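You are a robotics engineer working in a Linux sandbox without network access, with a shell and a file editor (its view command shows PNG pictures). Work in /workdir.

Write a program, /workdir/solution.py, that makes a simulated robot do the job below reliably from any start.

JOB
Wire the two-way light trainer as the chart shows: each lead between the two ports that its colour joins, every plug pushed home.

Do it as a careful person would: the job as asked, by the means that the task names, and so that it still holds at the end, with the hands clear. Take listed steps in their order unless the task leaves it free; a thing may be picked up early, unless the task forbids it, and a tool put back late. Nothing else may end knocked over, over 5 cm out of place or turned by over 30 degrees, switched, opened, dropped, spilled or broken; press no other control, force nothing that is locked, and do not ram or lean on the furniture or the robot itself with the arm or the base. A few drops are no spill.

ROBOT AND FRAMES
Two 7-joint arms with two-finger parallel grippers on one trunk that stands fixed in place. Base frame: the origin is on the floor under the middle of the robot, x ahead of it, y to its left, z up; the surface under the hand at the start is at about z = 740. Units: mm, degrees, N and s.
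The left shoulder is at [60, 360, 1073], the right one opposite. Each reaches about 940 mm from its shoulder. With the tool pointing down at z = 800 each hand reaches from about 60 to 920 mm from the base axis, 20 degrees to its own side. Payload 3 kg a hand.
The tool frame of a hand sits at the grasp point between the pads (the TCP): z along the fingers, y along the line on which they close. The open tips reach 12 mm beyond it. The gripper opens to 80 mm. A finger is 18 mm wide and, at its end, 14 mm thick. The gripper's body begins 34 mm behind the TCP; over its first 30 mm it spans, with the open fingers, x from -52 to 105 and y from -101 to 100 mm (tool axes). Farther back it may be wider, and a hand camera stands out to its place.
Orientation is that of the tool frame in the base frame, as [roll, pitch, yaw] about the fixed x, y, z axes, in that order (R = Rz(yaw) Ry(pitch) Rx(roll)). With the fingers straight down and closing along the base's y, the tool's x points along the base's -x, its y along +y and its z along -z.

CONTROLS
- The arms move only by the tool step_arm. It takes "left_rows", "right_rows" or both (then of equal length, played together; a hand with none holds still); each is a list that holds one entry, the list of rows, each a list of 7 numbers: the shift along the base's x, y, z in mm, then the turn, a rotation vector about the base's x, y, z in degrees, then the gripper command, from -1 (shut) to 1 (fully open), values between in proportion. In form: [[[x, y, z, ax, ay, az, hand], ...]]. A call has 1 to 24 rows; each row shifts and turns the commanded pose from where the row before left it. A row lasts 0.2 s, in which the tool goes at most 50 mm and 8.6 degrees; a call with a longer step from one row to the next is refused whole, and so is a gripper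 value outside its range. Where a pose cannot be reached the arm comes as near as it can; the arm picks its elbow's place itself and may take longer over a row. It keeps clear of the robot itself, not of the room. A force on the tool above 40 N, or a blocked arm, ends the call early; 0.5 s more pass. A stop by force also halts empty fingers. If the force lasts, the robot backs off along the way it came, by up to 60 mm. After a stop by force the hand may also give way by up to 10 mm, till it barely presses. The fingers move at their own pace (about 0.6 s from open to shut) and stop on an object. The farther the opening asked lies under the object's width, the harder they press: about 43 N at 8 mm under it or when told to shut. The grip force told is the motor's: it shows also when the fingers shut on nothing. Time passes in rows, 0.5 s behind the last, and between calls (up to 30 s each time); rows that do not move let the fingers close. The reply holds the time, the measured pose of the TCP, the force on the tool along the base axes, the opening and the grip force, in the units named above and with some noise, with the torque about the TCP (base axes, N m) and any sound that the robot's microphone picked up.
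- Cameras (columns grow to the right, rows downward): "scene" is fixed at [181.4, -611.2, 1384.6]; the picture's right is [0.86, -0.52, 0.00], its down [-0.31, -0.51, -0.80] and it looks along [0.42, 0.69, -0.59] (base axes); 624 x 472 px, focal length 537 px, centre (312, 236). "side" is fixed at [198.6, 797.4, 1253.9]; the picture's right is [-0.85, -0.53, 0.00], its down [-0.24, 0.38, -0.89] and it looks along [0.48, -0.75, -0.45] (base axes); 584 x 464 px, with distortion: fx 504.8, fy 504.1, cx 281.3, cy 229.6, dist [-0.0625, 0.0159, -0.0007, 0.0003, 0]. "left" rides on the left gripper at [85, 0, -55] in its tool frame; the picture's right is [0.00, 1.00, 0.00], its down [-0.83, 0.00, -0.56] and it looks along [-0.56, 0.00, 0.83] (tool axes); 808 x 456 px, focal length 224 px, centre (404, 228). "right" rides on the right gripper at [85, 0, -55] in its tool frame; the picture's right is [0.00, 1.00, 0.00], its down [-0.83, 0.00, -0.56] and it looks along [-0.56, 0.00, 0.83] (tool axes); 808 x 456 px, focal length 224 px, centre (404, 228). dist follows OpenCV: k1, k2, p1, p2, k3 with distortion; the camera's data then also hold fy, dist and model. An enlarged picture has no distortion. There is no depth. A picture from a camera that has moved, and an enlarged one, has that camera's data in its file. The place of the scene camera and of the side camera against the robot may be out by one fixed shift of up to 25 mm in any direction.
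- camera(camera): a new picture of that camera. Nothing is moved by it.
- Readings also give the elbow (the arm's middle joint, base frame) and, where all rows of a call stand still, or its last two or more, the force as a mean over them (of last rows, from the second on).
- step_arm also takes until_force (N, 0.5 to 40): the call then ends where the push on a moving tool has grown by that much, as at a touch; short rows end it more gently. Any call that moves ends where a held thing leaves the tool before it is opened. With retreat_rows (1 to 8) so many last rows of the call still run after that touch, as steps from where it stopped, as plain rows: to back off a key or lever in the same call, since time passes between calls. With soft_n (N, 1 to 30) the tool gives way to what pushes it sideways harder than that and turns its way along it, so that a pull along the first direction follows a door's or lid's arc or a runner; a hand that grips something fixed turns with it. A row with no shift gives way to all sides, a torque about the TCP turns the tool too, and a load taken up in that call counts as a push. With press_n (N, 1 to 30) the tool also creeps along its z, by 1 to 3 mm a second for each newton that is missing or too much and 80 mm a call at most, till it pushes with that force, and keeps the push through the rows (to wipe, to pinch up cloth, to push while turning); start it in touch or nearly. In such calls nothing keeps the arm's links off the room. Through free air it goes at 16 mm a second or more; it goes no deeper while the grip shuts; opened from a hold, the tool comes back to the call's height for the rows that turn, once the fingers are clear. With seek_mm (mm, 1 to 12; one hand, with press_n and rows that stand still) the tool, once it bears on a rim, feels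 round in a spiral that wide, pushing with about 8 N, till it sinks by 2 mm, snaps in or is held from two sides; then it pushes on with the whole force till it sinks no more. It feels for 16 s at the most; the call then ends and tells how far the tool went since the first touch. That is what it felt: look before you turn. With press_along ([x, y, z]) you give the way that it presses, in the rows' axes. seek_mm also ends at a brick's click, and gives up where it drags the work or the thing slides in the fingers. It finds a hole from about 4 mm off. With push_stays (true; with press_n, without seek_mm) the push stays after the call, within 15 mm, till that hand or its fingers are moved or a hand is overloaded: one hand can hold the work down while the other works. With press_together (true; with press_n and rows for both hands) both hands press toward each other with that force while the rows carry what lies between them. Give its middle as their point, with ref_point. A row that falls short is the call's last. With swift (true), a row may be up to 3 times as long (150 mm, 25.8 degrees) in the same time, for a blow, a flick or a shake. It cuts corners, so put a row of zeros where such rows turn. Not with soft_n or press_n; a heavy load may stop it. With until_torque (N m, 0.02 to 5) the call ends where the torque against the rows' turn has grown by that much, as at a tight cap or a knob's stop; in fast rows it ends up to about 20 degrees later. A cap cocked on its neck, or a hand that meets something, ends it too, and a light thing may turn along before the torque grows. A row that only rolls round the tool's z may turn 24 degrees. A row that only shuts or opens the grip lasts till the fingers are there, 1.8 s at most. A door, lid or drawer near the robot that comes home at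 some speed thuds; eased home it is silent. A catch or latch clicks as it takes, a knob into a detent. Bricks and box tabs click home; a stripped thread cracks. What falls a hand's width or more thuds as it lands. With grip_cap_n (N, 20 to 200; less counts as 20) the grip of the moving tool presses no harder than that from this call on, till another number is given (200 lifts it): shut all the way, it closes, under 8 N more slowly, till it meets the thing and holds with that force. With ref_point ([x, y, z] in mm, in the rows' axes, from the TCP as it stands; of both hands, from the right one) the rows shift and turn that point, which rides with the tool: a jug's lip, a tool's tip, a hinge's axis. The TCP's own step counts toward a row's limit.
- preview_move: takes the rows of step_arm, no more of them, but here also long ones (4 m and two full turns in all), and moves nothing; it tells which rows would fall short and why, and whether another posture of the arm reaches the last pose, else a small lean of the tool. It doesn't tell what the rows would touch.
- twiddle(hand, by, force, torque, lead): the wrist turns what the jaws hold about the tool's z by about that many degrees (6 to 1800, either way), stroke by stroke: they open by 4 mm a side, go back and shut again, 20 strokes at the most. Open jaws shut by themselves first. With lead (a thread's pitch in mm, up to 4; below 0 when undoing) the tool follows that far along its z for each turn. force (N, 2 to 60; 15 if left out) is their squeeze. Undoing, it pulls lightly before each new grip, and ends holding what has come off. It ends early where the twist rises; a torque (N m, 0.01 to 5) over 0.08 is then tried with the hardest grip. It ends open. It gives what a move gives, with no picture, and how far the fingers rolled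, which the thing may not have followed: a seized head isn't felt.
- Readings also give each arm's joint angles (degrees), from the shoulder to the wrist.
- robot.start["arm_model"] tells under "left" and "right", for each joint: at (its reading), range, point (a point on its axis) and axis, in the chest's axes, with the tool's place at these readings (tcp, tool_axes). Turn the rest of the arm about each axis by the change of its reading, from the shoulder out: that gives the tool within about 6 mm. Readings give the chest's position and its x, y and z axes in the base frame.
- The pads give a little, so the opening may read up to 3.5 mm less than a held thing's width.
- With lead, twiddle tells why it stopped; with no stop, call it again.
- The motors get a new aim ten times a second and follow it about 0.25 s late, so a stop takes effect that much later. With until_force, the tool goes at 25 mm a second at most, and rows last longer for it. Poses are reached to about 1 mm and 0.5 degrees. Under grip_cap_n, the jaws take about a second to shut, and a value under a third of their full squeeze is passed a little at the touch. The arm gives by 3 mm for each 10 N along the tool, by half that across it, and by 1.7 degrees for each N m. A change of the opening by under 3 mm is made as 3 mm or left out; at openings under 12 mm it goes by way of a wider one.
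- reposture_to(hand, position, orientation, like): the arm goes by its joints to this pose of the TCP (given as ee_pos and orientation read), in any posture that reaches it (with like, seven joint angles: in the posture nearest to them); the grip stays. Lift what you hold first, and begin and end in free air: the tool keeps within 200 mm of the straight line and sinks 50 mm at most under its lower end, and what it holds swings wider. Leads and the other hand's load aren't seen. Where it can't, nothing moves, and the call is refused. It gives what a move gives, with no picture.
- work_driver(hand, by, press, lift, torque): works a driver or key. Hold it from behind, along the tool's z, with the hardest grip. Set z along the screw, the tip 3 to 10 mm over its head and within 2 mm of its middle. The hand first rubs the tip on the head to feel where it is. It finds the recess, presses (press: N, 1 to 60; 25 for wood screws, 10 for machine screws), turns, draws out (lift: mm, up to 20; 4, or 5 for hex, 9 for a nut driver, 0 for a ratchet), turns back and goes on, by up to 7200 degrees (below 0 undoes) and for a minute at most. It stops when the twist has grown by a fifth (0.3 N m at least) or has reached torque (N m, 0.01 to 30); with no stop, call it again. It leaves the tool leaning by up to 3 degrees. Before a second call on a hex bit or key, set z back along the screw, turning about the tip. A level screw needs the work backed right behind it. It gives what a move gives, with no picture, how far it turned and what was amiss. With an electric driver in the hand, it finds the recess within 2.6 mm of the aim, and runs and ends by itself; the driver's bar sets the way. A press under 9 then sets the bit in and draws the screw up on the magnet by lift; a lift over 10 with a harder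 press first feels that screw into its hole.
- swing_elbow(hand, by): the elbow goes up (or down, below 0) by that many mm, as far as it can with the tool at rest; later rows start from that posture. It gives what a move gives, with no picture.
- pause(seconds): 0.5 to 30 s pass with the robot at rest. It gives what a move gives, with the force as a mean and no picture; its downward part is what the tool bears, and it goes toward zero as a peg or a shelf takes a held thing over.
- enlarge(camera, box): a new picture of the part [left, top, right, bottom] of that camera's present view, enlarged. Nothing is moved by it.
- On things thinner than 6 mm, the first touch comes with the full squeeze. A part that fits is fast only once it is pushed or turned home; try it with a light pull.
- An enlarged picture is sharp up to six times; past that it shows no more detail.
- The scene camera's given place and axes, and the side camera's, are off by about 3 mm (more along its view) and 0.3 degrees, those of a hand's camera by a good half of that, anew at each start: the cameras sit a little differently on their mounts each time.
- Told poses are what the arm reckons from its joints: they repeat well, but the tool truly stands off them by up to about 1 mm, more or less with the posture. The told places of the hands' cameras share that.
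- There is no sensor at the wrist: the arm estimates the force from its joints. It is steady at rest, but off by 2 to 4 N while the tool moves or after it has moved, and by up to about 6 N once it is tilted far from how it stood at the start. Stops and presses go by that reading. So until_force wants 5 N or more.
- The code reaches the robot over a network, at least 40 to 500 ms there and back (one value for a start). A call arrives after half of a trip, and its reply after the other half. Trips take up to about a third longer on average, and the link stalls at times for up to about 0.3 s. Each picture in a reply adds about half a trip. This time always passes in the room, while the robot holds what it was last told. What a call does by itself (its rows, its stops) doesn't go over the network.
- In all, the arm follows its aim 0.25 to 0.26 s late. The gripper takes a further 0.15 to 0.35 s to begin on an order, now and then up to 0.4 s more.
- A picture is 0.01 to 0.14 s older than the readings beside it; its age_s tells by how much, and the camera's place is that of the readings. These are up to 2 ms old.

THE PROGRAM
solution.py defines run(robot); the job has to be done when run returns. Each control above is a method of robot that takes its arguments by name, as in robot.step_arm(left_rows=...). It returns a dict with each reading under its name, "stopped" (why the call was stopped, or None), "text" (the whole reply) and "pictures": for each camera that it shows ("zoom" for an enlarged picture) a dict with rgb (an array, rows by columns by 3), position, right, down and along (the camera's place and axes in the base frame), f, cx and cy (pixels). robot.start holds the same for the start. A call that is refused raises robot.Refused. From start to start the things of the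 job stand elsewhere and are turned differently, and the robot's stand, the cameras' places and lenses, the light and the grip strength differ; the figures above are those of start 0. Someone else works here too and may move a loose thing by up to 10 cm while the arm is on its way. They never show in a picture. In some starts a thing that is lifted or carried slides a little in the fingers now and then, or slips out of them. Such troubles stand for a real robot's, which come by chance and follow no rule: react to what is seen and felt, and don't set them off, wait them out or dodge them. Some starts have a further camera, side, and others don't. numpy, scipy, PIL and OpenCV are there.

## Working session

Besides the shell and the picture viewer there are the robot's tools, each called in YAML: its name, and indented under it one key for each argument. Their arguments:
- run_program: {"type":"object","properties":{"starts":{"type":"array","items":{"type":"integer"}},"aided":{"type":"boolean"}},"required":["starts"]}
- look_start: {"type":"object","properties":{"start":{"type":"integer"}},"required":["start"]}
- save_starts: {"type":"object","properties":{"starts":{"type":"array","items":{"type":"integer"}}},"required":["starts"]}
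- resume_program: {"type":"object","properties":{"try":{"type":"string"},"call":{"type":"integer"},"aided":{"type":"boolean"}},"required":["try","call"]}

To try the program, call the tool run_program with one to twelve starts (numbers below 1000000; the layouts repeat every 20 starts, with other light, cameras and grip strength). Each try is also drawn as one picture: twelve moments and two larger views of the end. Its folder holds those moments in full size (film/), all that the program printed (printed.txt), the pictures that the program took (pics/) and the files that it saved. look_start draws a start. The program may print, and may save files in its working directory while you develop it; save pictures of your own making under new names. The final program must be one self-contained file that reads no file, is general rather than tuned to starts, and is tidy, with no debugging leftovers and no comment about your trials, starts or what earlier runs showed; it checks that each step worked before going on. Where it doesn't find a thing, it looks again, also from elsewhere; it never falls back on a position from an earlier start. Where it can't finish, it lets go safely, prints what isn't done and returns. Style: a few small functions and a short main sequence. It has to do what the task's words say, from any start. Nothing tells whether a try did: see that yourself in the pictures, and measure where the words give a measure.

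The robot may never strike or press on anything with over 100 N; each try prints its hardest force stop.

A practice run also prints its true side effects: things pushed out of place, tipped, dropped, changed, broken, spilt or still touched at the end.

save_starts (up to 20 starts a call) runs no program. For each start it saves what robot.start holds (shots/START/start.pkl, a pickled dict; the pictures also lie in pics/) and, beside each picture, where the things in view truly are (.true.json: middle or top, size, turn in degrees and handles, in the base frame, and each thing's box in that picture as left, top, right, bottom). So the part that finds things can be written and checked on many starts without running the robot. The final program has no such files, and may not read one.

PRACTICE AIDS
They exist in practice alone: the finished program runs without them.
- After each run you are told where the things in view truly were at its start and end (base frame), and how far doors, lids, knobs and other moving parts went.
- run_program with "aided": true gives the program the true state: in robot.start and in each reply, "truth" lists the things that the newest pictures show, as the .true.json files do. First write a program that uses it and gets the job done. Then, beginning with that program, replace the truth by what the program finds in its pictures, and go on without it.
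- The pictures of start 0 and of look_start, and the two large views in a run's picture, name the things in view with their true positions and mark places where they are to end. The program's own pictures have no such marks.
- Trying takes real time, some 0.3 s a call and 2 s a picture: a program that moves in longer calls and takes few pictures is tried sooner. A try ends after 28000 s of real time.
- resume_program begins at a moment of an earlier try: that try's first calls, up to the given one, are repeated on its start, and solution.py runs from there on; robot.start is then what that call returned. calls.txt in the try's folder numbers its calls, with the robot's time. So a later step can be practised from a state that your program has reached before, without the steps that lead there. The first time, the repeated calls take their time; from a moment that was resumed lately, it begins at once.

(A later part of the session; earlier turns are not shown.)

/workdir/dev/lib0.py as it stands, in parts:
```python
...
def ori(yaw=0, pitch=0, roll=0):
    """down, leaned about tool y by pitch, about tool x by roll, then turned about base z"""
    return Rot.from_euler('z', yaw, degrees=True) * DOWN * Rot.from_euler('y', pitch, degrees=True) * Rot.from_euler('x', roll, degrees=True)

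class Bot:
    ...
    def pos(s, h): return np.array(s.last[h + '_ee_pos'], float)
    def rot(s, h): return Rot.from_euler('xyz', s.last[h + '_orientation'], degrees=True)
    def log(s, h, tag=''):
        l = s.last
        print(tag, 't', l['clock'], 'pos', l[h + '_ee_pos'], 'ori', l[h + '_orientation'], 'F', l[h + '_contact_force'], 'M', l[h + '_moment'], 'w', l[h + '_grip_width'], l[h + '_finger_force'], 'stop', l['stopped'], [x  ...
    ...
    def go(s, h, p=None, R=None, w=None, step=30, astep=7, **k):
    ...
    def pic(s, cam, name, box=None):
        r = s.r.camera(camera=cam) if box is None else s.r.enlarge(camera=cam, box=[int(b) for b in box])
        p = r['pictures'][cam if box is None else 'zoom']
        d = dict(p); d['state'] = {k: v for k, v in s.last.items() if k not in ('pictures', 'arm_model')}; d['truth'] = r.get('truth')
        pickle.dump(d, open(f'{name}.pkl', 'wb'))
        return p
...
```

```bash
cd /workdir && ls -R runs | head -50; cat runs/002_start0/calls.txt; head -c 300 runs/002_start0/printed.txt; python3 - <<'E'
import pickle,glob
for f in sorted(glob.glob('/workdir/runs/002_start0/**/*.pkl',recursive=True)):
    d=pickle.load(open(f,'rb')); print(f,d['rgb'].shape,d['f'],d['cx'],d['cy'],d['position'],d['along'])
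E
```

```text
runs:
002_start0

runs/002_start0:
a0.pkl
a0z.pkl
a1.pkl
a2.pkl
a2z.pkl
a3.pkl
a3z.pkl
calls.txt
film
film.png
pics
printed.txt
solution.py

runs/002_start0/film:
00_0s.png
01_0s.png
02_6s.png
03_6s.png
04_6s.png
05_6s.png
06_12s.png
07_12s.png
08_12s.png
09_12s.png
10_12s.png
11_12s.png

runs/002_start0/pics:
000_left.json
000_left.png
000_right.json
000_right.png
000_scene.json
000_scene.png
000_side.json
000_side.png
003_right.json
003_right.png
004_zoom.json
004_zoom.png
007_right.json
007_right.png
009_right.json
009_right.png
010_zoom.json
1 2.2 s step_arm
2 4.8 s step_arm
3 4.8 s camera
4 5.0 s enlarge
5 6.2 s step_arm
6 6.3 s camera
7 7.7 s step_arm
8 7.7 s camera
9 7.9 s enlarge
10 10.4 s step_arm
11 12.0 s step_arm
12 12.1 s camera
13 12.2 s enlarge
[{'name': 'red lead', 'centre': [524.0, 354.0, 850.0], 'corners': [[524.0, 419.0, 809.0], [524.0, 289.0, 809.0], [524.0, 289.0, 809.0], [524.0, 419.0, 809.0]], 'top_z': 882.0}, {'name': 'red plug', 'centre': [524.0, 419.0, 773.0], 'size': [12.0, 12.0, 58.0], 'yaw': -90.0, 'tilt': 0, 'foot_top_z': [7/workdir/runs/002_start0/a0.pkl (456, 808, 3) 224.2 404.0 228.0 [ 554.3   49.5 1055.4] [ 0.562  -0.0018 -0.8271]
/workdir/runs/002_start0/a0z.pkl (456, 808, 3) 340.8 410.1 346.6 [ 554.3   49.4 1055. ] [ 0.562  -0.0012 -0.8271]
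/workdir/runs/002_start0/a1.pkl (456, 808, 3) 224.2 404.0 228.0 [574.7  49.7 985.5] [ 5.626e-01 -3.000e-04 -8.268e-01]
/workdir/runs/002_start0/a2.pkl (456, 808, 3) 224.2 404.0 228.0 [475.5  48.7 954.9] [ 5.642e-01 -5.000e-04 -8.256e-01]
/workdir/runs/002_start0/a2z.pkl (456, 808, 3) 1022.3 399.4 355.7 [475.6  48.9 955.1] [ 5.636e-01 -4.000e-04 -8.260e-01]
/workdir/runs/002_start0/a3.pkl (456, 808, 3) 224.2 404.0 228.0 [ 365.3 -181.8  855. ] [ 0.5594 -0.0022 -0.829 ]
/workdir/runs/002_start0/a3z.pkl (456, 808, 3) 1022.3 399.4 -451.4 [ 365.2 -182.   855.1] [ 0.5596 -0.0021 -0.8288]
```

```bash
cd /workdir && cat > dev/mont.py <<'E'
import sys,pickle,cv2,numpy as np
def load(f):
    if f.endswith('.pkl'): return pickle.load(open(f,'rb'))['rgb'][:,:,::-1].copy()
    return cv2.imread(f)
def mont(files,cols=2,w=800,out='tmp/m.jpg',gamma=0.8):
    ims=[]
    for f in files:
        im=load(f) if isinstance(f,str) else f
        im=cv2.resize(im,(w,int(round(im.shape[0]*w/im.shape[1]))),interpolation=cv2.INTER_AREA if w<im.shape[1] else cv2.INTER_CUBIC)
        im=(255*(im/255.)**gamma).astype(np.uint8)
        if isinstance(f,str): cv2.putText(im,f.split('/')[-1][:-4],(4,16),0,0.55,(0,255,255),1)
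        ims.append(im)
    H=max(i.shape[0] for i in ims)
    ims=[np.pad(i,((0,H-i.shape[0]),(0,0),(0,0))) for i in ims]
    while len(ims)%cols: ims.append(ims[0]*0)
    cv2.imwrite(out,np.vstack([np.hstack(ims[i:i+cols]) for i in range(0,len(ims),cols)]),[1,90])
if __name__=='__main__':
    mont(sys.argv[3:],int(sys.argv[1]),int(sys.argv[2]))
E
python3 dev/mont.py 2 760 runs/002_start0/{a0z,a2z,a3,a3z}.pkl
```

```text
(no output)
```

View /workdir/tmp/m.jpg

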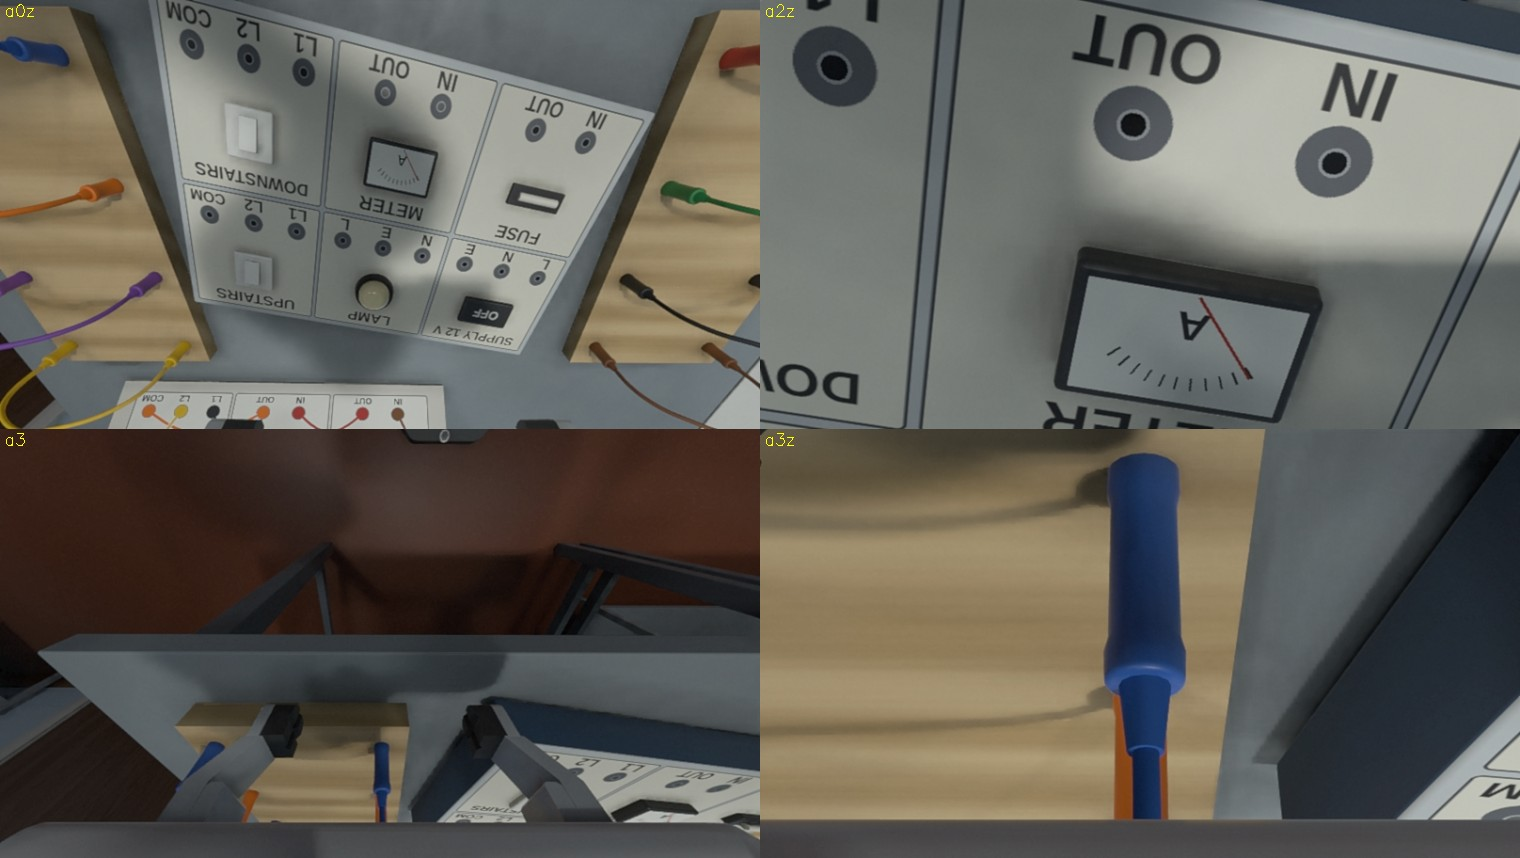

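```bash
cd /workdir && cat > dev/geo.py <<'E'
import pickle,cv2,numpy as np
def L(f): return pickle.load(open(f,'rb'))
def project(p, X):
    v = np.asarray(X, float) - p['position']
    z = v @ p['along']
    return np.stack([p['cx'] + p['f'] * (v @ p['right']) / z, p['cy'] + p['f'] * (v @ p['down']) / z], -1)
def ray(p,u):
    u=np.asarray(u,float)
    return p['along']+np.multiply.outer((u[...,0]-p['cx'])/p['f'],p['right'])+np.multiply.outer((u[...,1]-p['cy'])/p['f'],p['down'])
def onplane(p,u,z):
    d=ray(p,u); return p['position']+d*((z-p['position'][2])/d[...,2])[...,None]
def ortho(p,z,x0,x1,y0,y1,res):
    X,Y=np.meshgrid(np.arange(x1,x0,-res),np.arange(y1,y0,-res),indexing='ij')
    u=project(p,np.stack([X,Y,X*0+z],-1)).astype(np.float32)-0.5
    return cv2.remap(p['rgb'],u[...,0],u[...,1],cv2.INTER_CUBIC)
E
cat > tmp/t.py <<'E'
import sys; sys.path.insert(0,'dev')
from geo import *
P=[L(f'runs/002_start0/{n}.pkl') for n in ['a0z','a1','a2']]
for z in np.arange(770,800,2.):
    O=[cv2.cvtColor(ortho(p,z,540,720,-80,180,0.5),cv2.COLOR_RGB2GRAY).astype(np.float32) for p in P]
    O=[cv2.GaussianBlur(o,(0,0),1)-cv2.GaussianBlur(o,(0,0),8) for o in O]
    print(z,np.round(cv2.phaseCorrelate(O[0],O[2])[0],2)/2,np.round(np.corrcoef(O[0].ravel(),O[2].ravel())[0,1],2))
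cv2.imwrite('tmp/a.jpg',ortho(P[0],780,470,810,-200,300,0.4)[:,:,::-1])
E
python3 tmp/t.py
```

```text
770.0 [0.655 0.795] 0.01
772.0 [-1.47  5.31] 0.03
774.0 [-0.605 -1.125] 0.07
776.0 [ 6.645 -8.22 ] 0.14
778.0 [ 1.13 -2.92] 0.25
780.0 [ 0.885 -0.845] 0.44
782.0 [0.96 0.18] 0.53
784.0 [0.905 1.25 ] 0.38
786.0 [-10.455  -4.99 ] 0.24
788.0 [ 0.565 -0.78 ] 0.22
790.0 [0.83  0.715] 0.17
792.0 [ 0.47 -0.08] 0.11
794.0 [0.2  0.24] 0.04
796.0 [ 0.055 -0.21 ] -0.0
798.0 [ 0.21  -0.325] -0.04
```

View /workdir/tmp/a.jpg

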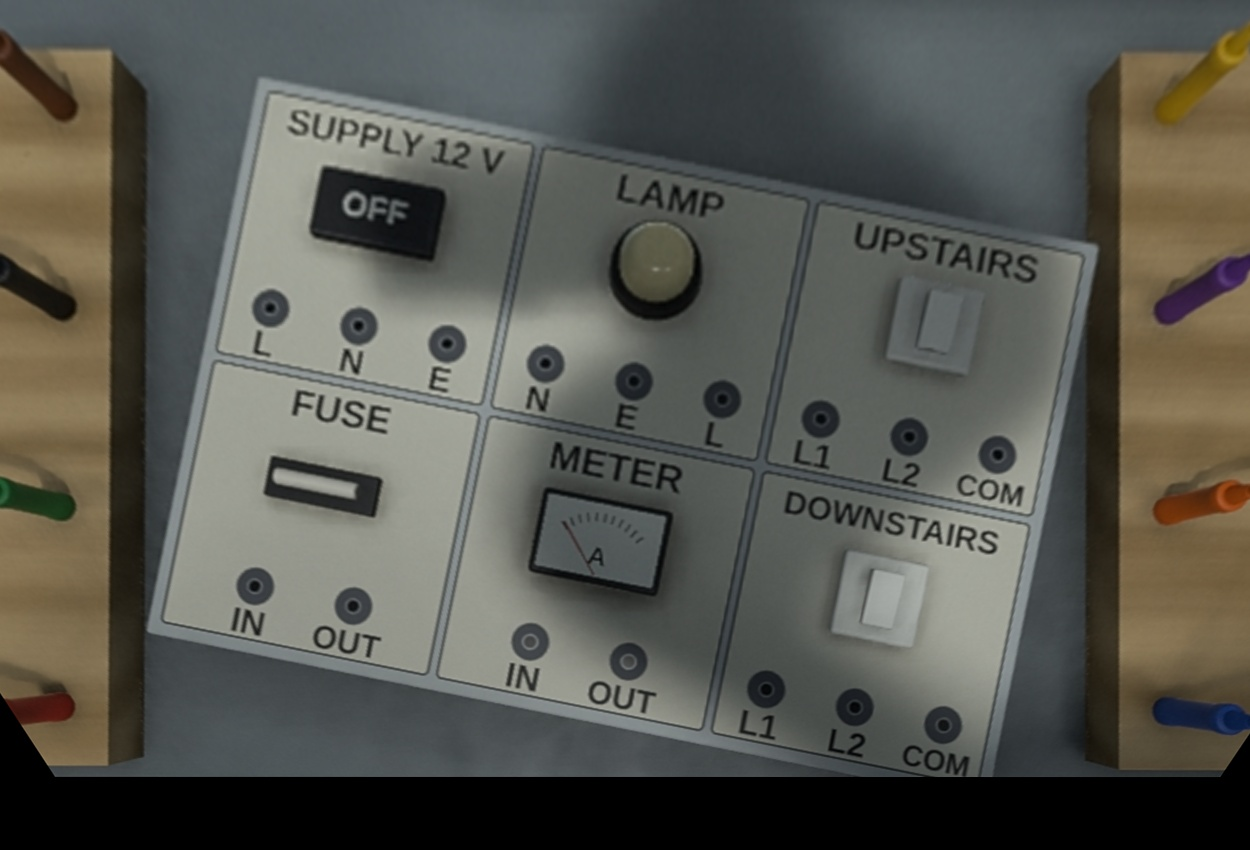

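```bash
cd /workdir && cat >> dev/lib0.py <<'E'
def tr(b, name):
    t = b.last.get('truth') or []
    for x in t:
        if name in x['name']: print('    ', {k: v for k, v in x.items() if k not in ('box', 'size')})
def watch(b, name, X, half=70, cam='scene'):
    u = project(b.r.start['pictures'][cam] if cam in b.r.start['pictures'] else CAMS[cam], X)
    p = b.pic(cam, name, [max(0, u[0] - half * 1.3), max(0, u[1] - half), min(624, u[0] + half * 1.3), min(464, u[1] + half)])
E
cat > dev/e2.py <<'E'
def run(robot):
    b = Bot(robot)
    h = 'right'
    b.go('left', [450, 450, 1080])
    R = ori(90, 0)
    b.go(h, [524, -181, 930], R, w=30); b.log(h)
    W = [524, -230, 840]
    b.go(h, [524, -181, 850], R, step=15); b.log(h); watch(b, 'b0', W, 100)
    b.go(h, [524, -181, 788], R, step=10); b.log(h); watch(b, 'b1', W, 100)
    b.go(h, w=0); b.log(h); b.pic(h, 'h0'); b.last = robot.pause(seconds=0.5); tr(b, 'blue')
    for i, z in enumerate([795, 805, 820, 860, 900, 950, 1000, 1050]):
        b.go(h, [524, -181, z], R, step=10); b.log(h); watch(b, f'c{i}', [524, -230, z / 2 + 440], 100); b.last = robot.pause(seconds=0.5); tr(b, 'blue')
        if i == 3:
            b.pic(h, 'h1'); b.pic(h, 'h2', [340, 230, 470, 360])
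    b.pic(h, 'h3')
    print(b.last['text'])
E
cat dev/lib0.py dev/e2.py > solution.py
```

```text
(no output)
```

run_program:
  starts: [0]
  aided: true

```text
start 0: the program ran to its end; ended at 33 s after 36 calls; force stops 0; side effects: blue lead a is still touched; picture: runs/003_start0/film.png
truly, at the start (base frame, mm): red lead middle [524.0, 354.0, 850.0]; red plug middle [524.0, 419.0, 773.0], turned -90.0 degrees; red plug middle [524.0, 289.0, 773.0], turned -90.0 degrees; green lead middle [609.0, 354.0, 850.0]; green plug middle [609.0, 419.0, 773.0], turned -90.0 degrees; green plug middle [609.0, 289.0, 773.0], turned -90.0 degrees; black lead middle [694.0, 354.0, 850.0]; black plug middle [694.0, 419.0, 773.0], turned -90.0 degrees; black plug middle [694.0, 289.0, 773.0], turned -90.0 degrees; brown lead middle [779.0, 354.0, 850.0]; brown plug middle [779.0, 419.0, 773.0], turned -90.0 degrees; brown plug middle [779.0, 289.0, 773.0], turned -90.0 degrees; blue lead middle [524.0, -246.0, 850.0]; blue plug middle [524.0, -181.0, 773.0], turned -90.0 degrees; blue plug middle [524.0, -311.0, 773.0], turned -90.0 degrees; orange lead middle [609.0, -246.0, 850.0]
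truly, at the end (base frame, mm): red lead middle [524.0, 354.0, 850.0]; red plug middle [524.0, 419.0, 773.0], turned -90.0 degrees; red plug middle [524.0, 289.0, 773.0], turned -90.0 degrees; green lead middle [609.0, 354.0, 850.0]; green plug middle [609.0, 419.0, 773.0], turned -90.0 degrees; green plug middle [609.0, 289.0, 773.0], turned -90.0 degrees; black lead middle [694.0, 354.0, 850.0]; black plug middle [694.0, 419.0, 773.0], turned -90.0 degrees; black plug middle [694.0, 289.0, 773.0], turned -90.0 degrees; brown lead middle [779.0, 354.0, 850.0]; brown plug middle [779.0, 419.0, 773.0], turned -90.0 degrees; brown plug middle [779.0, 289.0, 773.0], turned -90.0 degrees; blue lead middle [541.0, -204.0, 969.0]; blue plug middle [524.0, -176.0, 1037.0], turned -79.0 degrees; blue plug middle [536.0, -190.0, 828.0], turned -62.0 degrees; orange lead middle [610.0, -251.0, 850.0]
310.0, 773.0], 'yaw': -81.0, 'tilt': 4, 'foot_top_z': [744.0, 803.0]}
 t 25.6 pos [524.4, -181.9, 950.0] ori [-179.8, 0.0, -90.2] F [-0.4, -0.4, -2.6] M [0.06, 0.13, -0.07] w 10.9 43.3 stop None []
     {'name': 'blue lead', 'centre': [530.0, -242.0, 898.0], 'corners': [[524.0, -179.0, 962.0], [525.0, -307.0, 801.0], [525.0, -307.0, 801.0], [524.0, -179.0, 962.0]], 'top_z': 978.0}
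     {'name': 'blue plug', 'centre': [524.0, -180.0, 935.0], 'yaw': -76.0, 'tilt': 3, 'foot_top_z': [906.0, 964.0]}
     {'name': 'blue plug', 'centre': [524.0, -309.0, 773.0], 'yaw': -81.0, 'tilt': 5, 'foot_top_z': [744.0, 803.0]}
 t 28.6 pos [523.1, -182.6, 996.1] ori [179.7, 0.3, -90.1] F [-2.3, -3.2, -7.3] M [-0.01, 0.23, -0.24] w 11.5 43.1 stop None []
     {'name': 'blue lead', 'centre': [528.0, -247.0, 925.0], 'corners': [[524.0, -184.0, 1009.0], [524.0, -297.0, 819.0], [524.0, -297.0, 819.0], [524.0, -184.0, 1009.0]], 'top_z': 1015.0}
     {'name': 'blue plug', 'centre': [523.0, -178.0, 983.0], 'yaw': -79.0, 'tilt': 12, 'foot_top_z': [953.0, 1012.0]}
     {'name': 'blue plug', 'centre': [524.0, -303.0, 793.0], 'yaw': -77.0, 'tilt': 13, 'foot_top_z': [763.0, 823.0]}
 t 31.5 pos [524.4, -179.9, 1052.1] ori [-179.8, -0.3, -90.0] F [-0.6, -0.7, -0.2] M [0.28, 0.03, -0.16] w 11.2 42.4 stop None []
     {'name': 'blue lead', 'centre': [542.0, -204.0, 969.0], 'corners': [[524.0, -181.0, 1063.0], [546.0, -210.0, 906.0], [547.0, -209.0, 924.0], [524.0, -181.0, 1063.0]], 'top_z': 1069.0}
     {'name': 'blue plug', 'centre': [524.0, -176.0, 1037.0], 'yaw': -79.0, 'tilt': 12, 'foot_top_z': [1007.0, 1067.0]}
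     {'name': 'blue plug', 'centre': [537.0, -189.0, 828.0], 'yaw': -62.0, 'tilt': 18, 'foot_top_z': [798.0, 858.0]}
clock: 32.7
left_ee_pos: [450.3, 449.6, 1080.3]
left_orientation: [-180.0, 0.1, 180.0]
left_contact_force: [0.5, 0.0, -0.1]
left_mean force: [0.45, 0.08, -0.31]
left_moment: [-0.01, 0.08, 0.09]
left_grip_width: 80.0
left_finger_force: 0.0
left_joint angles: [-3.4, -26.6, -8.8, 144.0, -4.4, 62.3, -9.2]
left_elbow: [-9.1, 368.9, 1391.9]
right_ee_pos: [524.2, -179.9, 1052.3]
right_orientation: [-179.9, -0.2, -90.0]
right_contact_force: [-0.9, -0.8, -0.2]
right_mean force: [-0.68, -0.74, -0.03]
right_moment: [0.32, 0.03, -0.09]
right_grip_width: 11.2
right_finger_force: 43.2
right_joint angles: [13.2, -7.3, 7.9, 129.9, 0.9, 57.3, -69.4]
right_elbow: [97.0, -340.0, 1397.1]
chest position: [0.0, 0.1, 1073.1]
chest axes: [[1.0, 0.0, 0.0], [0.0, 1.0, 0.0], [0.0, 0.0, 1.0]]
```

```bash
cd /workdir; R=$(ls -d runs/* | tail -1); cut -c1-260 $R/printed.txt | head -60; python3 dev/mont.py 4 460 $R/{b0,b1,c2,c3,c4,c5,c6,c7,h0,h1,h2,h3}.pkl
```

```text
 t 5.4 pos [523.9, -180.6, 930.2] ori [179.8, 0.0, -89.9] F [-0.3, 0.1, 0.4] M [0.02, 0.1, -0.05] w 29.4 0.0 stop None []
 t 7.1 pos [523.6, -181.7, 849.5] ori [-179.7, 0.1, -90.1] F [0.1, -1.1, 0.0] M [0.22, 0.12, -0.06] w 29.4 0.0 stop None []
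 t 9.2 pos [524.8, -180.7, 789.3] ori [-179.7, 0.0, -90.2] F [1.1, 0.5, 2.0] M [0.02, 0.12, 0.01] w 29.4 0.0 stop None []
 t 10.5 pos [524.2, -181.0, 788.3] ori [180.0, -0.2, -90.1] F [0.7, 0.9, 1.1] M [0.1, 0.11, 0.06] w 10.9 43.2 stop None []
     {'name': 'blue lead', 'centre': [528.0, -245.0, 826.0], 'corners': [[522.0, -168.0, 819.0], [522.0, -318.0, 832.0], [522.0, -318.0, 827.0], [534.0, -167.0, 821.0]], 'top_z': 849.0}
     {'name': 'blue plug', 'centre': [524.0, -180.0, 773.0], 'yaw': -76.0, 'tilt': 3, 'foot_top_z': [744.0, 803.0]}
     {'name': 'blue plug', 'centre': [524.0, -312.0, 773.0], 'yaw': -89.0, 'tilt': 4, 'foot_top_z': [744.0, 803.0]}
 t 12.4 pos [524.4, -180.8, 794.6] ori [179.9, -0.2, -90.1] F [0.4, 0.6, 0.7] M [0.01, 0.15, -0.21] w 10.9 43.7 stop None []
     {'name': 'blue lead', 'centre': [528.0, -245.0, 831.0], 'corners': [[522.0, -168.0, 826.0], [521.0, -318.0, 837.0], [522.0, -318.0, 827.0], [534.0, -167.0, 827.0]], 'top_z': 851.0}
     {'name': 'blue plug', 'centre': [524.0, -179.0, 780.0], 'yaw': -76.0, 'tilt': 3, 'foot_top_z': [750.0, 809.0]}
     {'name': 'blue plug', 'centre': [524.0, -312.0, 773.0], 'yaw': -88.0, 'tilt': 4, 'foot_top_z': [744.0, 803.0]}
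 t 14.6 pos [524.1, -180.8, 804.9] ori [-179.8, 0.2, -90.1] F [0.0, 0.1, -0.2] M [0.11, -0.05, -0.11] w 10.9 43.2 stop None []
     {'name': 'blue lead', 'centre': [530.0, -246.0, 839.0], 'corners': [[522.0, -168.0, 836.0], [523.0, -317.0, 832.0], [523.0, -317.0, 837.0], [534.0, -167.0, 837.0]], 'top_z': 854.0}
     {'name': 'blue plug', 'centre': [524.0, -179.0, 790.0], 'yaw': -76.0, 'tilt': 3, 'foot_top_z': [761.0, 819.0]}
     {'name': 'blue plug', 'centre': [524.0, -312.0, 773.0], 'yaw': -88.0, 'tilt': 4, 'foot_top_z': [744.0, 803.0]}
 t 16.9 pos [523.4, -181.4, 820.1] ori [179.7, 0.1, -89.8] F [0.3, 0.2, -0.6] M [-0.02, 0.13, -0.07] w 10.9 42.9 stop None []
     {'name': 'blue lead', 'centre': [532.0, -246.0, 848.0], 'corners': [[522.0, -168.0, 851.0], [523.0, -316.0, 828.0], [525.0, -316.0, 841.0], [534.0, -167.0, 852.0]], 'top_z': 861.0}
     {'name': 'blue plug', 'centre': [524.0, -180.0, 805.0], 'yaw': -75.0, 'tilt': 3, 'foot_top_z': [776.0, 834.0]}
     {'name': 'blue plug', 'centre': [524.0, -312.0, 773.0], 'yaw': -88.0, 'tilt': 3, 'foot_top_z': [744.0, 803.0]}
 t 19.6 pos [523.2, -181.4, 860.0] ori [179.8, 0.1, -90.2] F [1.0, -1.3, -0.2] M [0.21, 0.16, -0.18] w 10.9 43.6 stop None []
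     {'name': 'blue lead', 'centre': [531.0, -244.0, 868.0], 'corners': [[522.0, -168.0, 891.0], [524.0, -312.0, 814.0], [525.0, -311.0, 837.0], [533.0, -167.0, 892.0]], 'top_z': 893.0}
     {'name': 'blue plug', 'centre': [524.0, -180.0, 845.0], 'yaw': -76.0, 'tilt': 3, 'foot_top_z': [816.0, 874.0]}
     {'name': 'blue plug', 'centre': [524.0, -311.0, 773.0], 'yaw': -87.0, 'tilt': 0, 'foot_top_z': [744.0, 802.0]}
 t 22.7 pos [523.9, -180.7, 900.0] ori [-179.8, -0.1, -89.7] F [0.6, -0.4, -1.7] M [0.11, 0.16, -0.07] w 10.9 42.9 stop None []
     {'name': 'blue lead', 'centre': [532.0, -236.0, 882.0], 'corners': [[523.0, -168.0, 931.0], [525.0, -308.0, 800.0], [525.0, -308.0, 800.0], [534.0, -168.0, 932.0]], 'top_z': 933.0}
     {'name': 'blue plug', 'centre': [524.0, -179.0, 885.0], 'yaw': -75.0, 'tilt': 3, 'foot_top_z': [855.0, 914.0]}
     {'name': 'blue plug', 'centre': [524.0, -310.0, 773.0], 'yaw': -81.0, 'tilt': 4, 'foot_top_z': [744.0, 803.0]}
 t 25.6 pos [524.4, -181.9, 950.0] ori [-179.8, 0.0, -90.2] F [-0.4, -0.4, -2.6] M [0.06, 0.13, -0.07] w 10.9 43.3 stop None []
     {'name': 'blue lead', 'centre': [530.0, -242.0, 898.0], 'corners': [[524.0, -179.0, 962.0], [525.0, -307.0, 801.0], [525.0, -307.0, 801.0], [524.0, -179.0, 962.0]], 'top_z': 978.0}
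     {'name': 'blue plug', 'centre': [524.0, -180.0, 935.0], 'yaw': -76.0, 'tilt': 3, 'foot_top_z': [906.0, 964.0]}
     {'name': 'blue plug', 'centre': [524.0, -309.0, 773.0], 'yaw': -81.0, 'tilt': 5, 'foot_top_z': [744.0, 803.0]}
 t 28.6 pos [523.1, -182.6, 996.1] ori [179.7, 0.3, -90.1] F [-2.3, -3.2, -7.3] M [-0.01, 0.23, -0.24] w 11.5 43.1 stop None []
     {'name': 'blue lead', 'centre': [528.0, -247.0, 925.0], 'corners': [[524.0, -184.0, 1009.0], [524.0, -297.0, 819.0], [524.0, -297.0, 819.0], [524.0, -184.0, 1009.0]], 'top_z': 1015.0}
     {'name': 'blue plug', 'centre': [523.0, -178.0, 983.0], 'yaw': -79.0, 'tilt': 12, 'foot_top_z': [953.0, 1012.0]}
     {'name': 'blue plug', 'centre': [524.0, -303.0, 793.0], 'yaw': -77.0, 'tilt': 13, 'foot_top_z': [763.0, 823.0]}
 t 31.5 pos [524.4, -179.9, 1052.1] ori [-179.8, -0.3, -90.0] F [-0.6, -0.7, -0.2] M [0.28, 0.03, -0.16] w 11.2 42.4 stop None []
     {'name': 'blue lead', 'centre': [542.0, -204.0, 969.0], 'corners': [[524.0, -181.0, 1063.0], [546.0, -210.0, 906.0], [547.0, -209.0, 924.0], [524.0, -181.0, 1063.0]], 'top_z': 1069.0}
     {'name': 'blue plug', 'centre': [524.0, -176.0, 1037.0], 'yaw': -79.0, 'tilt': 12, 'foot_top_z': [1007.0, 1067.0]}
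     {'name': 'blue plug', 'centre': [537.0, -189.0, 828.0], 'yaw': -62.0, 'tilt': 18, 'foot_top_z': [798.0, 858.0]}
clock: 32.7
left_ee_pos: [450.3, 449.6, 1080.3]
left_orientation: [-180.0, 0.1, 180.0]
left_contact_force: [0.5, 0.0, -0.1]
left_mean force: [0.45, 0.08, -0.31]
left_moment: [-0.01, 0.08, 0.09]
left_grip_width: 80.0
left_finger_force: 0.0
left_joint angles: [-3.4, -26.6, -8.8, 144.0, -4.4, 62.3, -9.2]
left_elbow: [-9.1, 368.9, 1391.9]
right_ee_pos: [524.2, -179.9, 1052.3]
right_orientation: [-179.9, -0.2, -90.0]
right_contact_force: [-0.9, -0.8, -0.2]
right_mean force: [-0.68, -0.74, -0.03]
right_moment: [0.32, 0.03, -0.09]
right_grip_width: 11.2
right_finger_force: 43.2
right_joint angles: [13.2, -7.3, 7.9, 129.9, 0.9, 57.3, -69.4]
right_elbow: [97.0, -340.0, 1397.1]
chest position: [0.0, 0.1, 1073.1]
chest axes: [[1.0, 0.0, 0.0], [0.0, 1.0, 0.0], [0.0, 0.0, 1.0]]
```

View /workdir/tmp/m.jpg

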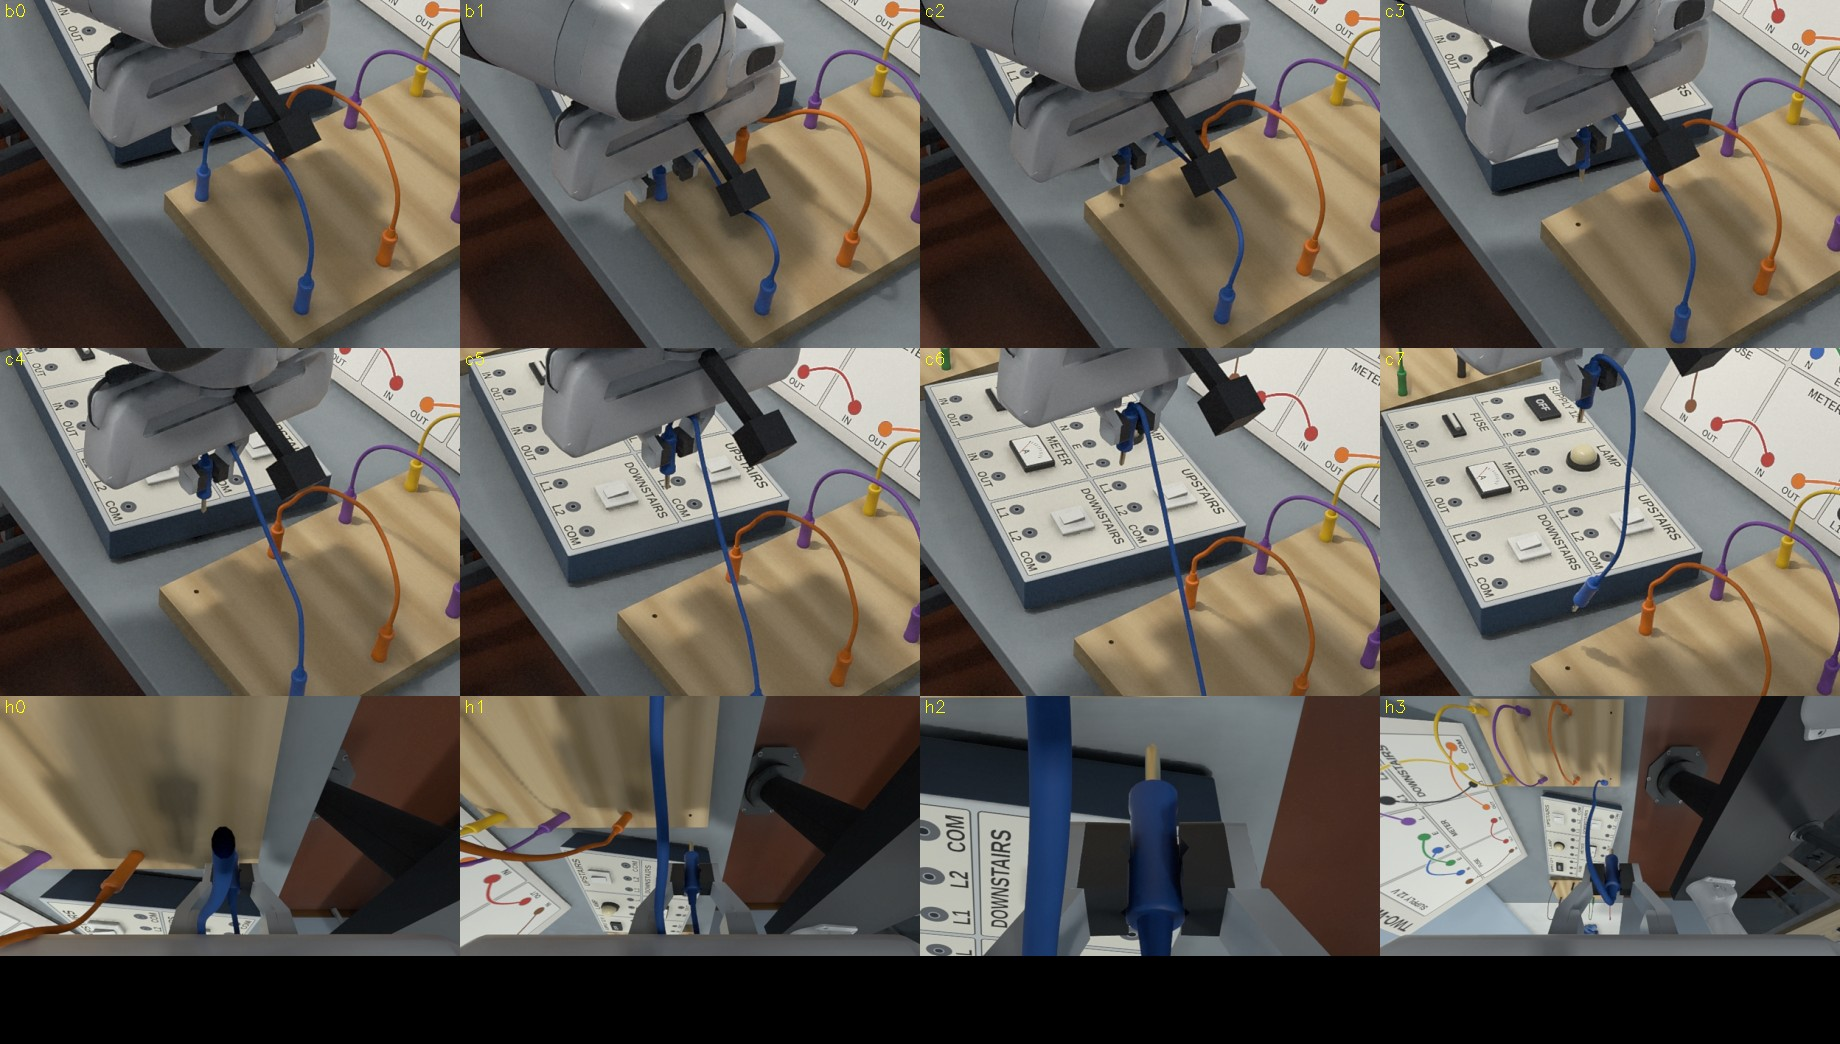

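```bash
cd /workdir && cat >> dev/lib0.py <<'E'
def short(b, h, tag=''):
    l = b.last
    extra = [x for x in l['text'].split('\n') if not x.startswith(('left', 'right', 'chest', 'clock'))]
    print(tag, l['clock'], l[h + '_ee_pos'], 'F', l[h + '_contact_force'], 'w', l[h + '_grip_width'], l['stopped'], extra)
def plugs(b, name):
    for x in b.last.get('truth') or []:
        if name + ' plug' in x['name']: print('    ', x['centre'], 'yaw', x['yaw'], 'tilt', x['tilt'], x['foot_top_z'], {k: v for k, v in x.items() if k not in ('name','centre','yaw','tilt','foot_top_z','size','box')})
def path(b, h, poses, **k):
    rows = []; p, R = b.pos(h), b.rot(h)
    for q, S in poses:
        d = np.array(q, float) - p; a = (S * R.inv()).as_rotvec(degrees=True)
        n = max(1, int(np.ceil(max(np.linalg.norm(d) / 25, np.linalg.norm(a) / 8))))
        rows += [list(d / n) + list(a / n) + [b.g[h]]] * n; p, R = np.array(q, float), S
    while rows:
        b.rows(h, rows[:24], **k); rows = rows[24:]
        if b.last['stopped']: break
E
cat > dev/e3.py <<'E'
def run(robot):
    b = Bot(robot)
    h = 'right'
    b.go('left', [450, 450, 1080])
    R = ori(90, 0)
    b.go(h, [524, -311, 900], R, w=26)
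    W = [524, -150, 830]
    b.pic(h, 'h0')
    b.go(h, [524, -311, 790], R, step=15)
    b.go(h, w=0); b.pic(h, 'h1'); watch(b, 'c0', [524, -230, 830], 100); b.last = robot.pause(seconds=0.5); plugs(b, 'blue')
    path(b, h, [([524, -311, 860], R), ([450, -255, 870], ori(45)), ([424, -181, 870], ori(0))]); watch(b, 'c1', W, 100);  b.pic(h, 'h2')
    path(b, h, [([450, -100, 870], ori(0)), ([534.4, -6.4, 850], ori(0))]); watch(b, 'c2', W, 100); short(b, h)
    b.go(h, [534.4, -6.4, 833], ori(0)); b.last = robot.pause(seconds=0.5); plugs(b, 'blue')
    b.pic(h, 'h3'); b.pic(h, 'h4', [340, 220, 470, 340]); watch(b, 'c3', [534, -6, 800], 40)
    for i in range(16):
        b.rows(h, [[0, 0, -2, 0, 0, 0, -1]]); short(b, h); plugs(b, 'blue')
        if b.last[h + '_contact_force'][2] > 25: break
    b.pic(h, 'h5', [340, 220, 470, 340]); watch(b, 'c4', [534, -6, 800], 40)
E
cat dev/lib0.py dev/e3.py > solution.py
```

```text
(no output)
```

run_program:
  starts: [0]
  aided: true

```text
start 0: the program ran to its end; ended at 32 s after 36 calls; force stops 0; side effects: blue lead b is still touched; blue lead is still touched; picture: runs/004_start0/film.png
truly, at the start (base frame, mm): red lead middle [524.0, 354.0, 850.0]; red plug middle [524.0, 419.0, 773.0], turned -90.0 degrees; red plug middle [524.0, 289.0, 773.0], turned -90.0 degrees; green lead middle [609.0, 354.0, 850.0]; green plug middle [609.0, 419.0, 773.0], turned -90.0 degrees; green plug middle [609.0, 289.0, 773.0], turned -90.0 degrees; black lead middle [694.0, 354.0, 850.0]; black plug middle [694.0, 419.0, 773.0], turned -90.0 degrees; black plug middle [694.0, 289.0, 773.0], turned -90.0 degrees; brown lead middle [779.0, 354.0, 850.0]; brown plug middle [779.0, 419.0, 773.0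], turned -90.0 degrees; brown plug middle [779.0, 289.0, 773.0], turned -90.0 degrees; blue lead middle [524.0, -246.0, 850.0]; blue plug middle [524.0, -181.0, 773.0], turned -90.0 degrees; blue plug middle [524.0, -311.0, 773.0], turned -90.0 degrees; orange lead middle [609.0, -246.0, 850.0]
truly, at the end (base frame, mm): red lead middle [524.0, 354.0, 850.0]; red plug middle [524.0, 419.0, 773.0], turned -90.0 degrees; red plug middle [524.0, 289.0, 773.0], turned -90.0 degrees; green lead middle [609.0, 354.0, 850.0]; green plug middle [609.0, 419.0, 773.0], turned -90.0 degrees; green plug middle [609.0, 289.0, 773.0], turned -90.0 degrees; black lead middle [694.0, 354.0, 850.0]; black plug middle [694.0, 419.0, 773.0], turned -90.0 degrees; black plug middle [694.0, 289.0, 773.0], turned -90.0 degrees; brown lead middle [779.0, 354.0, 850.0]; brown plug middle [779.0, 419.0, 773.0], turned -90.0 degrees; brown plug middle [779.0, 289.0, 773.0], turned -90.0 degrees; blue lead middle [541.0, -80.0, 830.0]; blue plug middle [525.0, -179.0, 774.0], turned 147.0 degrees; blue plug middle [534.0, -7.0, 791.0], turned -176.0 degrees; orange lead middle [609.0, -243.0, 850.0]
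33.0, -6.0, 809.0] yaw -179.0 tilt 5 [780.0, 838.0] {}
 22.1 [534.1, -6.0, 825.8] F [-1.3, -1.5, 2.5] w 10.9 None []
     [525.0, -179.0, 774.0] yaw 151.0 tilt 5 [744.0, 803.0] {}
     [532.0, -6.0, 808.0] yaw -179.0 tilt 4 [778.0, 837.0] {}
 22.9 [534.1, -6.0, 825.8] F [-1.4, -1.6, 4.9] w 10.9 None []
     [525.0, -179.0, 774.0] yaw 151.0 tilt 5 [744.0, 803.0] {}
     [532.0, -6.0, 808.0] yaw -179.0 tilt 4 [778.0, 837.0] {}
 23.6 [534.1, -6.0, 825.8] F [-2.7, -2.7, 9.4] w 10.9 None []
     [525.0, -179.0, 774.0] yaw 150.0 tilt 5 [744.0, 803.0] {}
     [532.0, -6.0, 808.0] yaw -179.0 tilt 4 [778.0, 837.0] {}
 24.4 [534.2, -5.9, 825.7] F [-3.6, -3.9, 13.5] w 10.9 None []
     [525.0, -179.0, 774.0] yaw 150.0 tilt 5 [744.0, 803.0] {}
     [532.0, -6.0, 808.0] yaw -179.0 tilt 4 [778.0, 837.0] {}
 25.2 [534.5, -6.0, 825.8] F [-4.4, -4.6, 17.2] w 10.9 None []
     [525.0, -179.0, 774.0] yaw 150.0 tilt 5 [744.0, 803.0] {}
     [533.0, -6.0, 808.0] yaw -179.0 tilt 4 [778.0, 837.0] {}
 25.9 [535.6, -6.6, 816.2] F [2.0, -3.5, 2.6] w 10.6 None []
     [525.0, -179.0, 774.0] yaw 150.0 tilt 5 [744.0, 803.0] {}
     [533.0, -7.0, 798.0] yaw -177.0 tilt 2 [769.0, 827.0] {}
 26.7 [535.6, -6.5, 815.6] F [0.7, -3.9, 7.3] w 10.6 None []
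     [525.0, -179.0, 774.0] yaw 149.0 tilt 5 [744.0, 803.0] {}
     [533.0, -7.0, 797.0] yaw -177.0 tilt 2 [768.0, 827.0] {}
 27.5 [535.5, -6.7, 815.0] F [0.3, -4.5, 9.8] w 10.6 None []
     [525.0, -179.0, 774.0] yaw 149.0 tilt 5 [744.0, 803.0] {}
     [533.0, -7.0, 797.0] yaw -177.0 tilt 2 [768.0, 826.0] {}
 28.3 [535.6, -6.5, 814.5] F [1.2, -6.7, 11.8] w 10.6 None []
     [525.0, -179.0, 774.0] yaw 149.0 tilt 5 [744.0, 803.0] {}
     [533.0, -7.0, 796.0] yaw -177.0 tilt 2 [767.0, 826.0] {}
 29.0 [535.9, -6.6, 813.4] F [-1.7, -6.3, 14.2] w 10.9 None []
     [525.0, -179.0, 774.0] yaw 148.0 tilt 5 [744.0, 803.0] {}
     [533.0, -7.0, 795.0] yaw -177.0 tilt 1 [766.0, 824.0] {}
 29.9 [536.0, -6.6, 809.0] F [0.8, -5.3, 8.2] w 10.6 None ['heard: snap']
     [525.0, -179.0, 774.0] yaw 148.0 tilt 5 [744.0, 803.0] {}
     [533.0, -7.0, 791.0] yaw -176.0 tilt 1 [762.0, 820.0] {}
 30.7 [536.1, -6.6, 809.0] F [-0.6, -6.3, 12.3] w 10.6 None []
     [525.0, -179.0, 774.0] yaw 148.0 tilt 5 [744.0, 803.0] {}
     [533.0, -7.0, 791.0] yaw -176.0 tilt 1 [762.0, 820.0] {}
 31.4 [536.2, -6.6, 808.9] F [-1.7, -7.6, 15.8] w 11.2 None []
     [525.0, -179.0, 774.0] yaw 147.0 tilt 5 [744.0, 803.0] {}
     [534.0, -7.0, 791.0] yaw -176.0 tilt 1 [762.0, 820.0] {}
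```

```bash
cd /workdir; R=$(ls -d runs/* | tail -1); grep -v '\-18[0-9].0, 773' $R/printed.txt | cut -c1-200 | head -60; python3 dev/mont.py 4 460 $R/{c0,c1,c2,c3,c4,h0,h1,h2,h3,h4,h5}.pkl
```

```text
     [524.0, -312.0, 773.0] yaw -90.0 tilt 4 [744.0, 803.0] {}
 16.6 [534.9, -7.3, 850.0] F [0.0, -1.4, -0.1] w 10.9 None []
     [525.0, -179.0, 774.0] yaw 152.0 tilt 5 [744.0, 803.0] {}
     [533.0, -7.0, 815.0] yaw -179.0 tilt 5 [785.0, 844.0] {}
 19.8 [534.2, -6.6, 830.8] F [-0.2, -0.3, 1.6] w 10.9 None []
     [525.0, -179.0, 774.0] yaw 151.0 tilt 5 [744.0, 803.0] {}
     [532.0, -7.0, 812.0] yaw -179.0 tilt 4 [783.0, 842.0] {}
 20.6 [534.5, -6.1, 829.6] F [-0.8, 0.2, 1.1] w 10.9 None []
     [525.0, -179.0, 774.0] yaw 151.0 tilt 5 [744.0, 803.0] {}
     [533.0, -6.0, 811.0] yaw -179.0 tilt 4 [782.0, 841.0] {}
 21.3 [534.6, -6.3, 827.6] F [-0.4, -0.1, 0.5] w 10.9 None []
     [525.0, -179.0, 774.0] yaw 151.0 tilt 5 [744.0, 803.0] {}
     [533.0, -6.0, 809.0] yaw -179.0 tilt 5 [780.0, 838.0] {}
 22.1 [534.1, -6.0, 825.8] F [-1.3, -1.5, 2.5] w 10.9 None []
     [525.0, -179.0, 774.0] yaw 151.0 tilt 5 [744.0, 803.0] {}
     [532.0, -6.0, 808.0] yaw -179.0 tilt 4 [778.0, 837.0] {}
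 22.9 [534.1, -6.0, 825.8] F [-1.4, -1.6, 4.9] w 10.9 None []
     [525.0, -179.0, 774.0] yaw 151.0 tilt 5 [744.0, 803.0] {}
     [532.0, -6.0, 808.0] yaw -179.0 tilt 4 [778.0, 837.0] {}
 23.6 [534.1, -6.0, 825.8] F [-2.7, -2.7, 9.4] w 10.9 None []
     [525.0, -179.0, 774.0] yaw 150.0 tilt 5 [744.0, 803.0] {}
     [532.0, -6.0, 808.0] yaw -179.0 tilt 4 [778.0, 837.0] {}
 24.4 [534.2, -5.9, 825.7] F [-3.6, -3.9, 13.5] w 10.9 None []
     [525.0, -179.0, 774.0] yaw 150.0 tilt 5 [744.0, 803.0] {}
     [532.0, -6.0, 808.0] yaw -179.0 tilt 4 [778.0, 837.0] {}
 25.2 [534.5, -6.0, 825.8] F [-4.4, -4.6, 17.2] w 10.9 None []
     [525.0, -179.0, 774.0] yaw 150.0 tilt 5 [744.0, 803.0] {}
     [533.0, -6.0, 808.0] yaw -179.0 tilt 4 [778.0, 837.0] {}
 25.9 [535.6, -6.6, 816.2] F [2.0, -3.5, 2.6] w 10.6 None []
     [525.0, -179.0, 774.0] yaw 150.0 tilt 5 [744.0, 803.0] {}
     [533.0, -7.0, 798.0] yaw -177.0 tilt 2 [769.0, 827.0] {}
 26.7 [535.6, -6.5, 815.6] F [0.7, -3.9, 7.3] w 10.6 None []
     [525.0, -179.0, 774.0] yaw 149.0 tilt 5 [744.0, 803.0] {}
     [533.0, -7.0, 797.0] yaw -177.0 tilt 2 [768.0, 827.0] {}
 27.5 [535.5, -6.7, 815.0] F [0.3, -4.5, 9.8] w 10.6 None []
     [525.0, -179.0, 774.0] yaw 149.0 tilt 5 [744.0, 803.0] {}
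     [533.0, -7.0, 797.0] yaw -177.0 tilt 2 [768.0, 826.0] {}
 28.3 [535.6, -6.5, 814.5] F [1.2, -6.7, 11.8] w 10.6 None []
     [525.0, -179.0, 774.0] yaw 149.0 tilt 5 [744.0, 803.0] {}
     [533.0, -7.0, 796.0] yaw -177.0 tilt 2 [767.0, 826.0] {}
 29.0 [535.9, -6.6, 813.4] F [-1.7, -6.3, 14.2] w 10.9 None []
     [525.0, -179.0, 774.0] yaw 148.0 tilt 5 [744.0, 803.0] {}
     [533.0, -7.0, 795.0] yaw -177.0 tilt 1 [766.0, 824.0] {}
 29.9 [536.0, -6.6, 809.0] F [0.8, -5.3, 8.2] w 10.6 None ['heard: snap']
     [525.0, -179.0, 774.0] yaw 148.0 tilt 5 [744.0, 803.0] {}
     [533.0, -7.0, 791.0] yaw -176.0 tilt 1 [762.0, 820.0] {}
 30.7 [536.1, -6.6, 809.0] F [-0.6, -6.3, 12.3] w 10.6 None []
     [525.0, -179.0, 774.0] yaw 148.0 tilt 5 [744.0, 803.0] {}
     [533.0, -7.0, 791.0] yaw -176.0 tilt 1 [762.0, 820.0] {}
 31.4 [536.2, -6.6, 808.9] F [-1.7, -7.6, 15.8] w 11.2 None []
     [525.0, -179.0, 774.0] yaw 147.0 tilt 5 [744.0, 803.0] {}
     [534.0, -7.0, 791.0] yaw -176.0 tilt 1 [762.0, 820.0] {}
```

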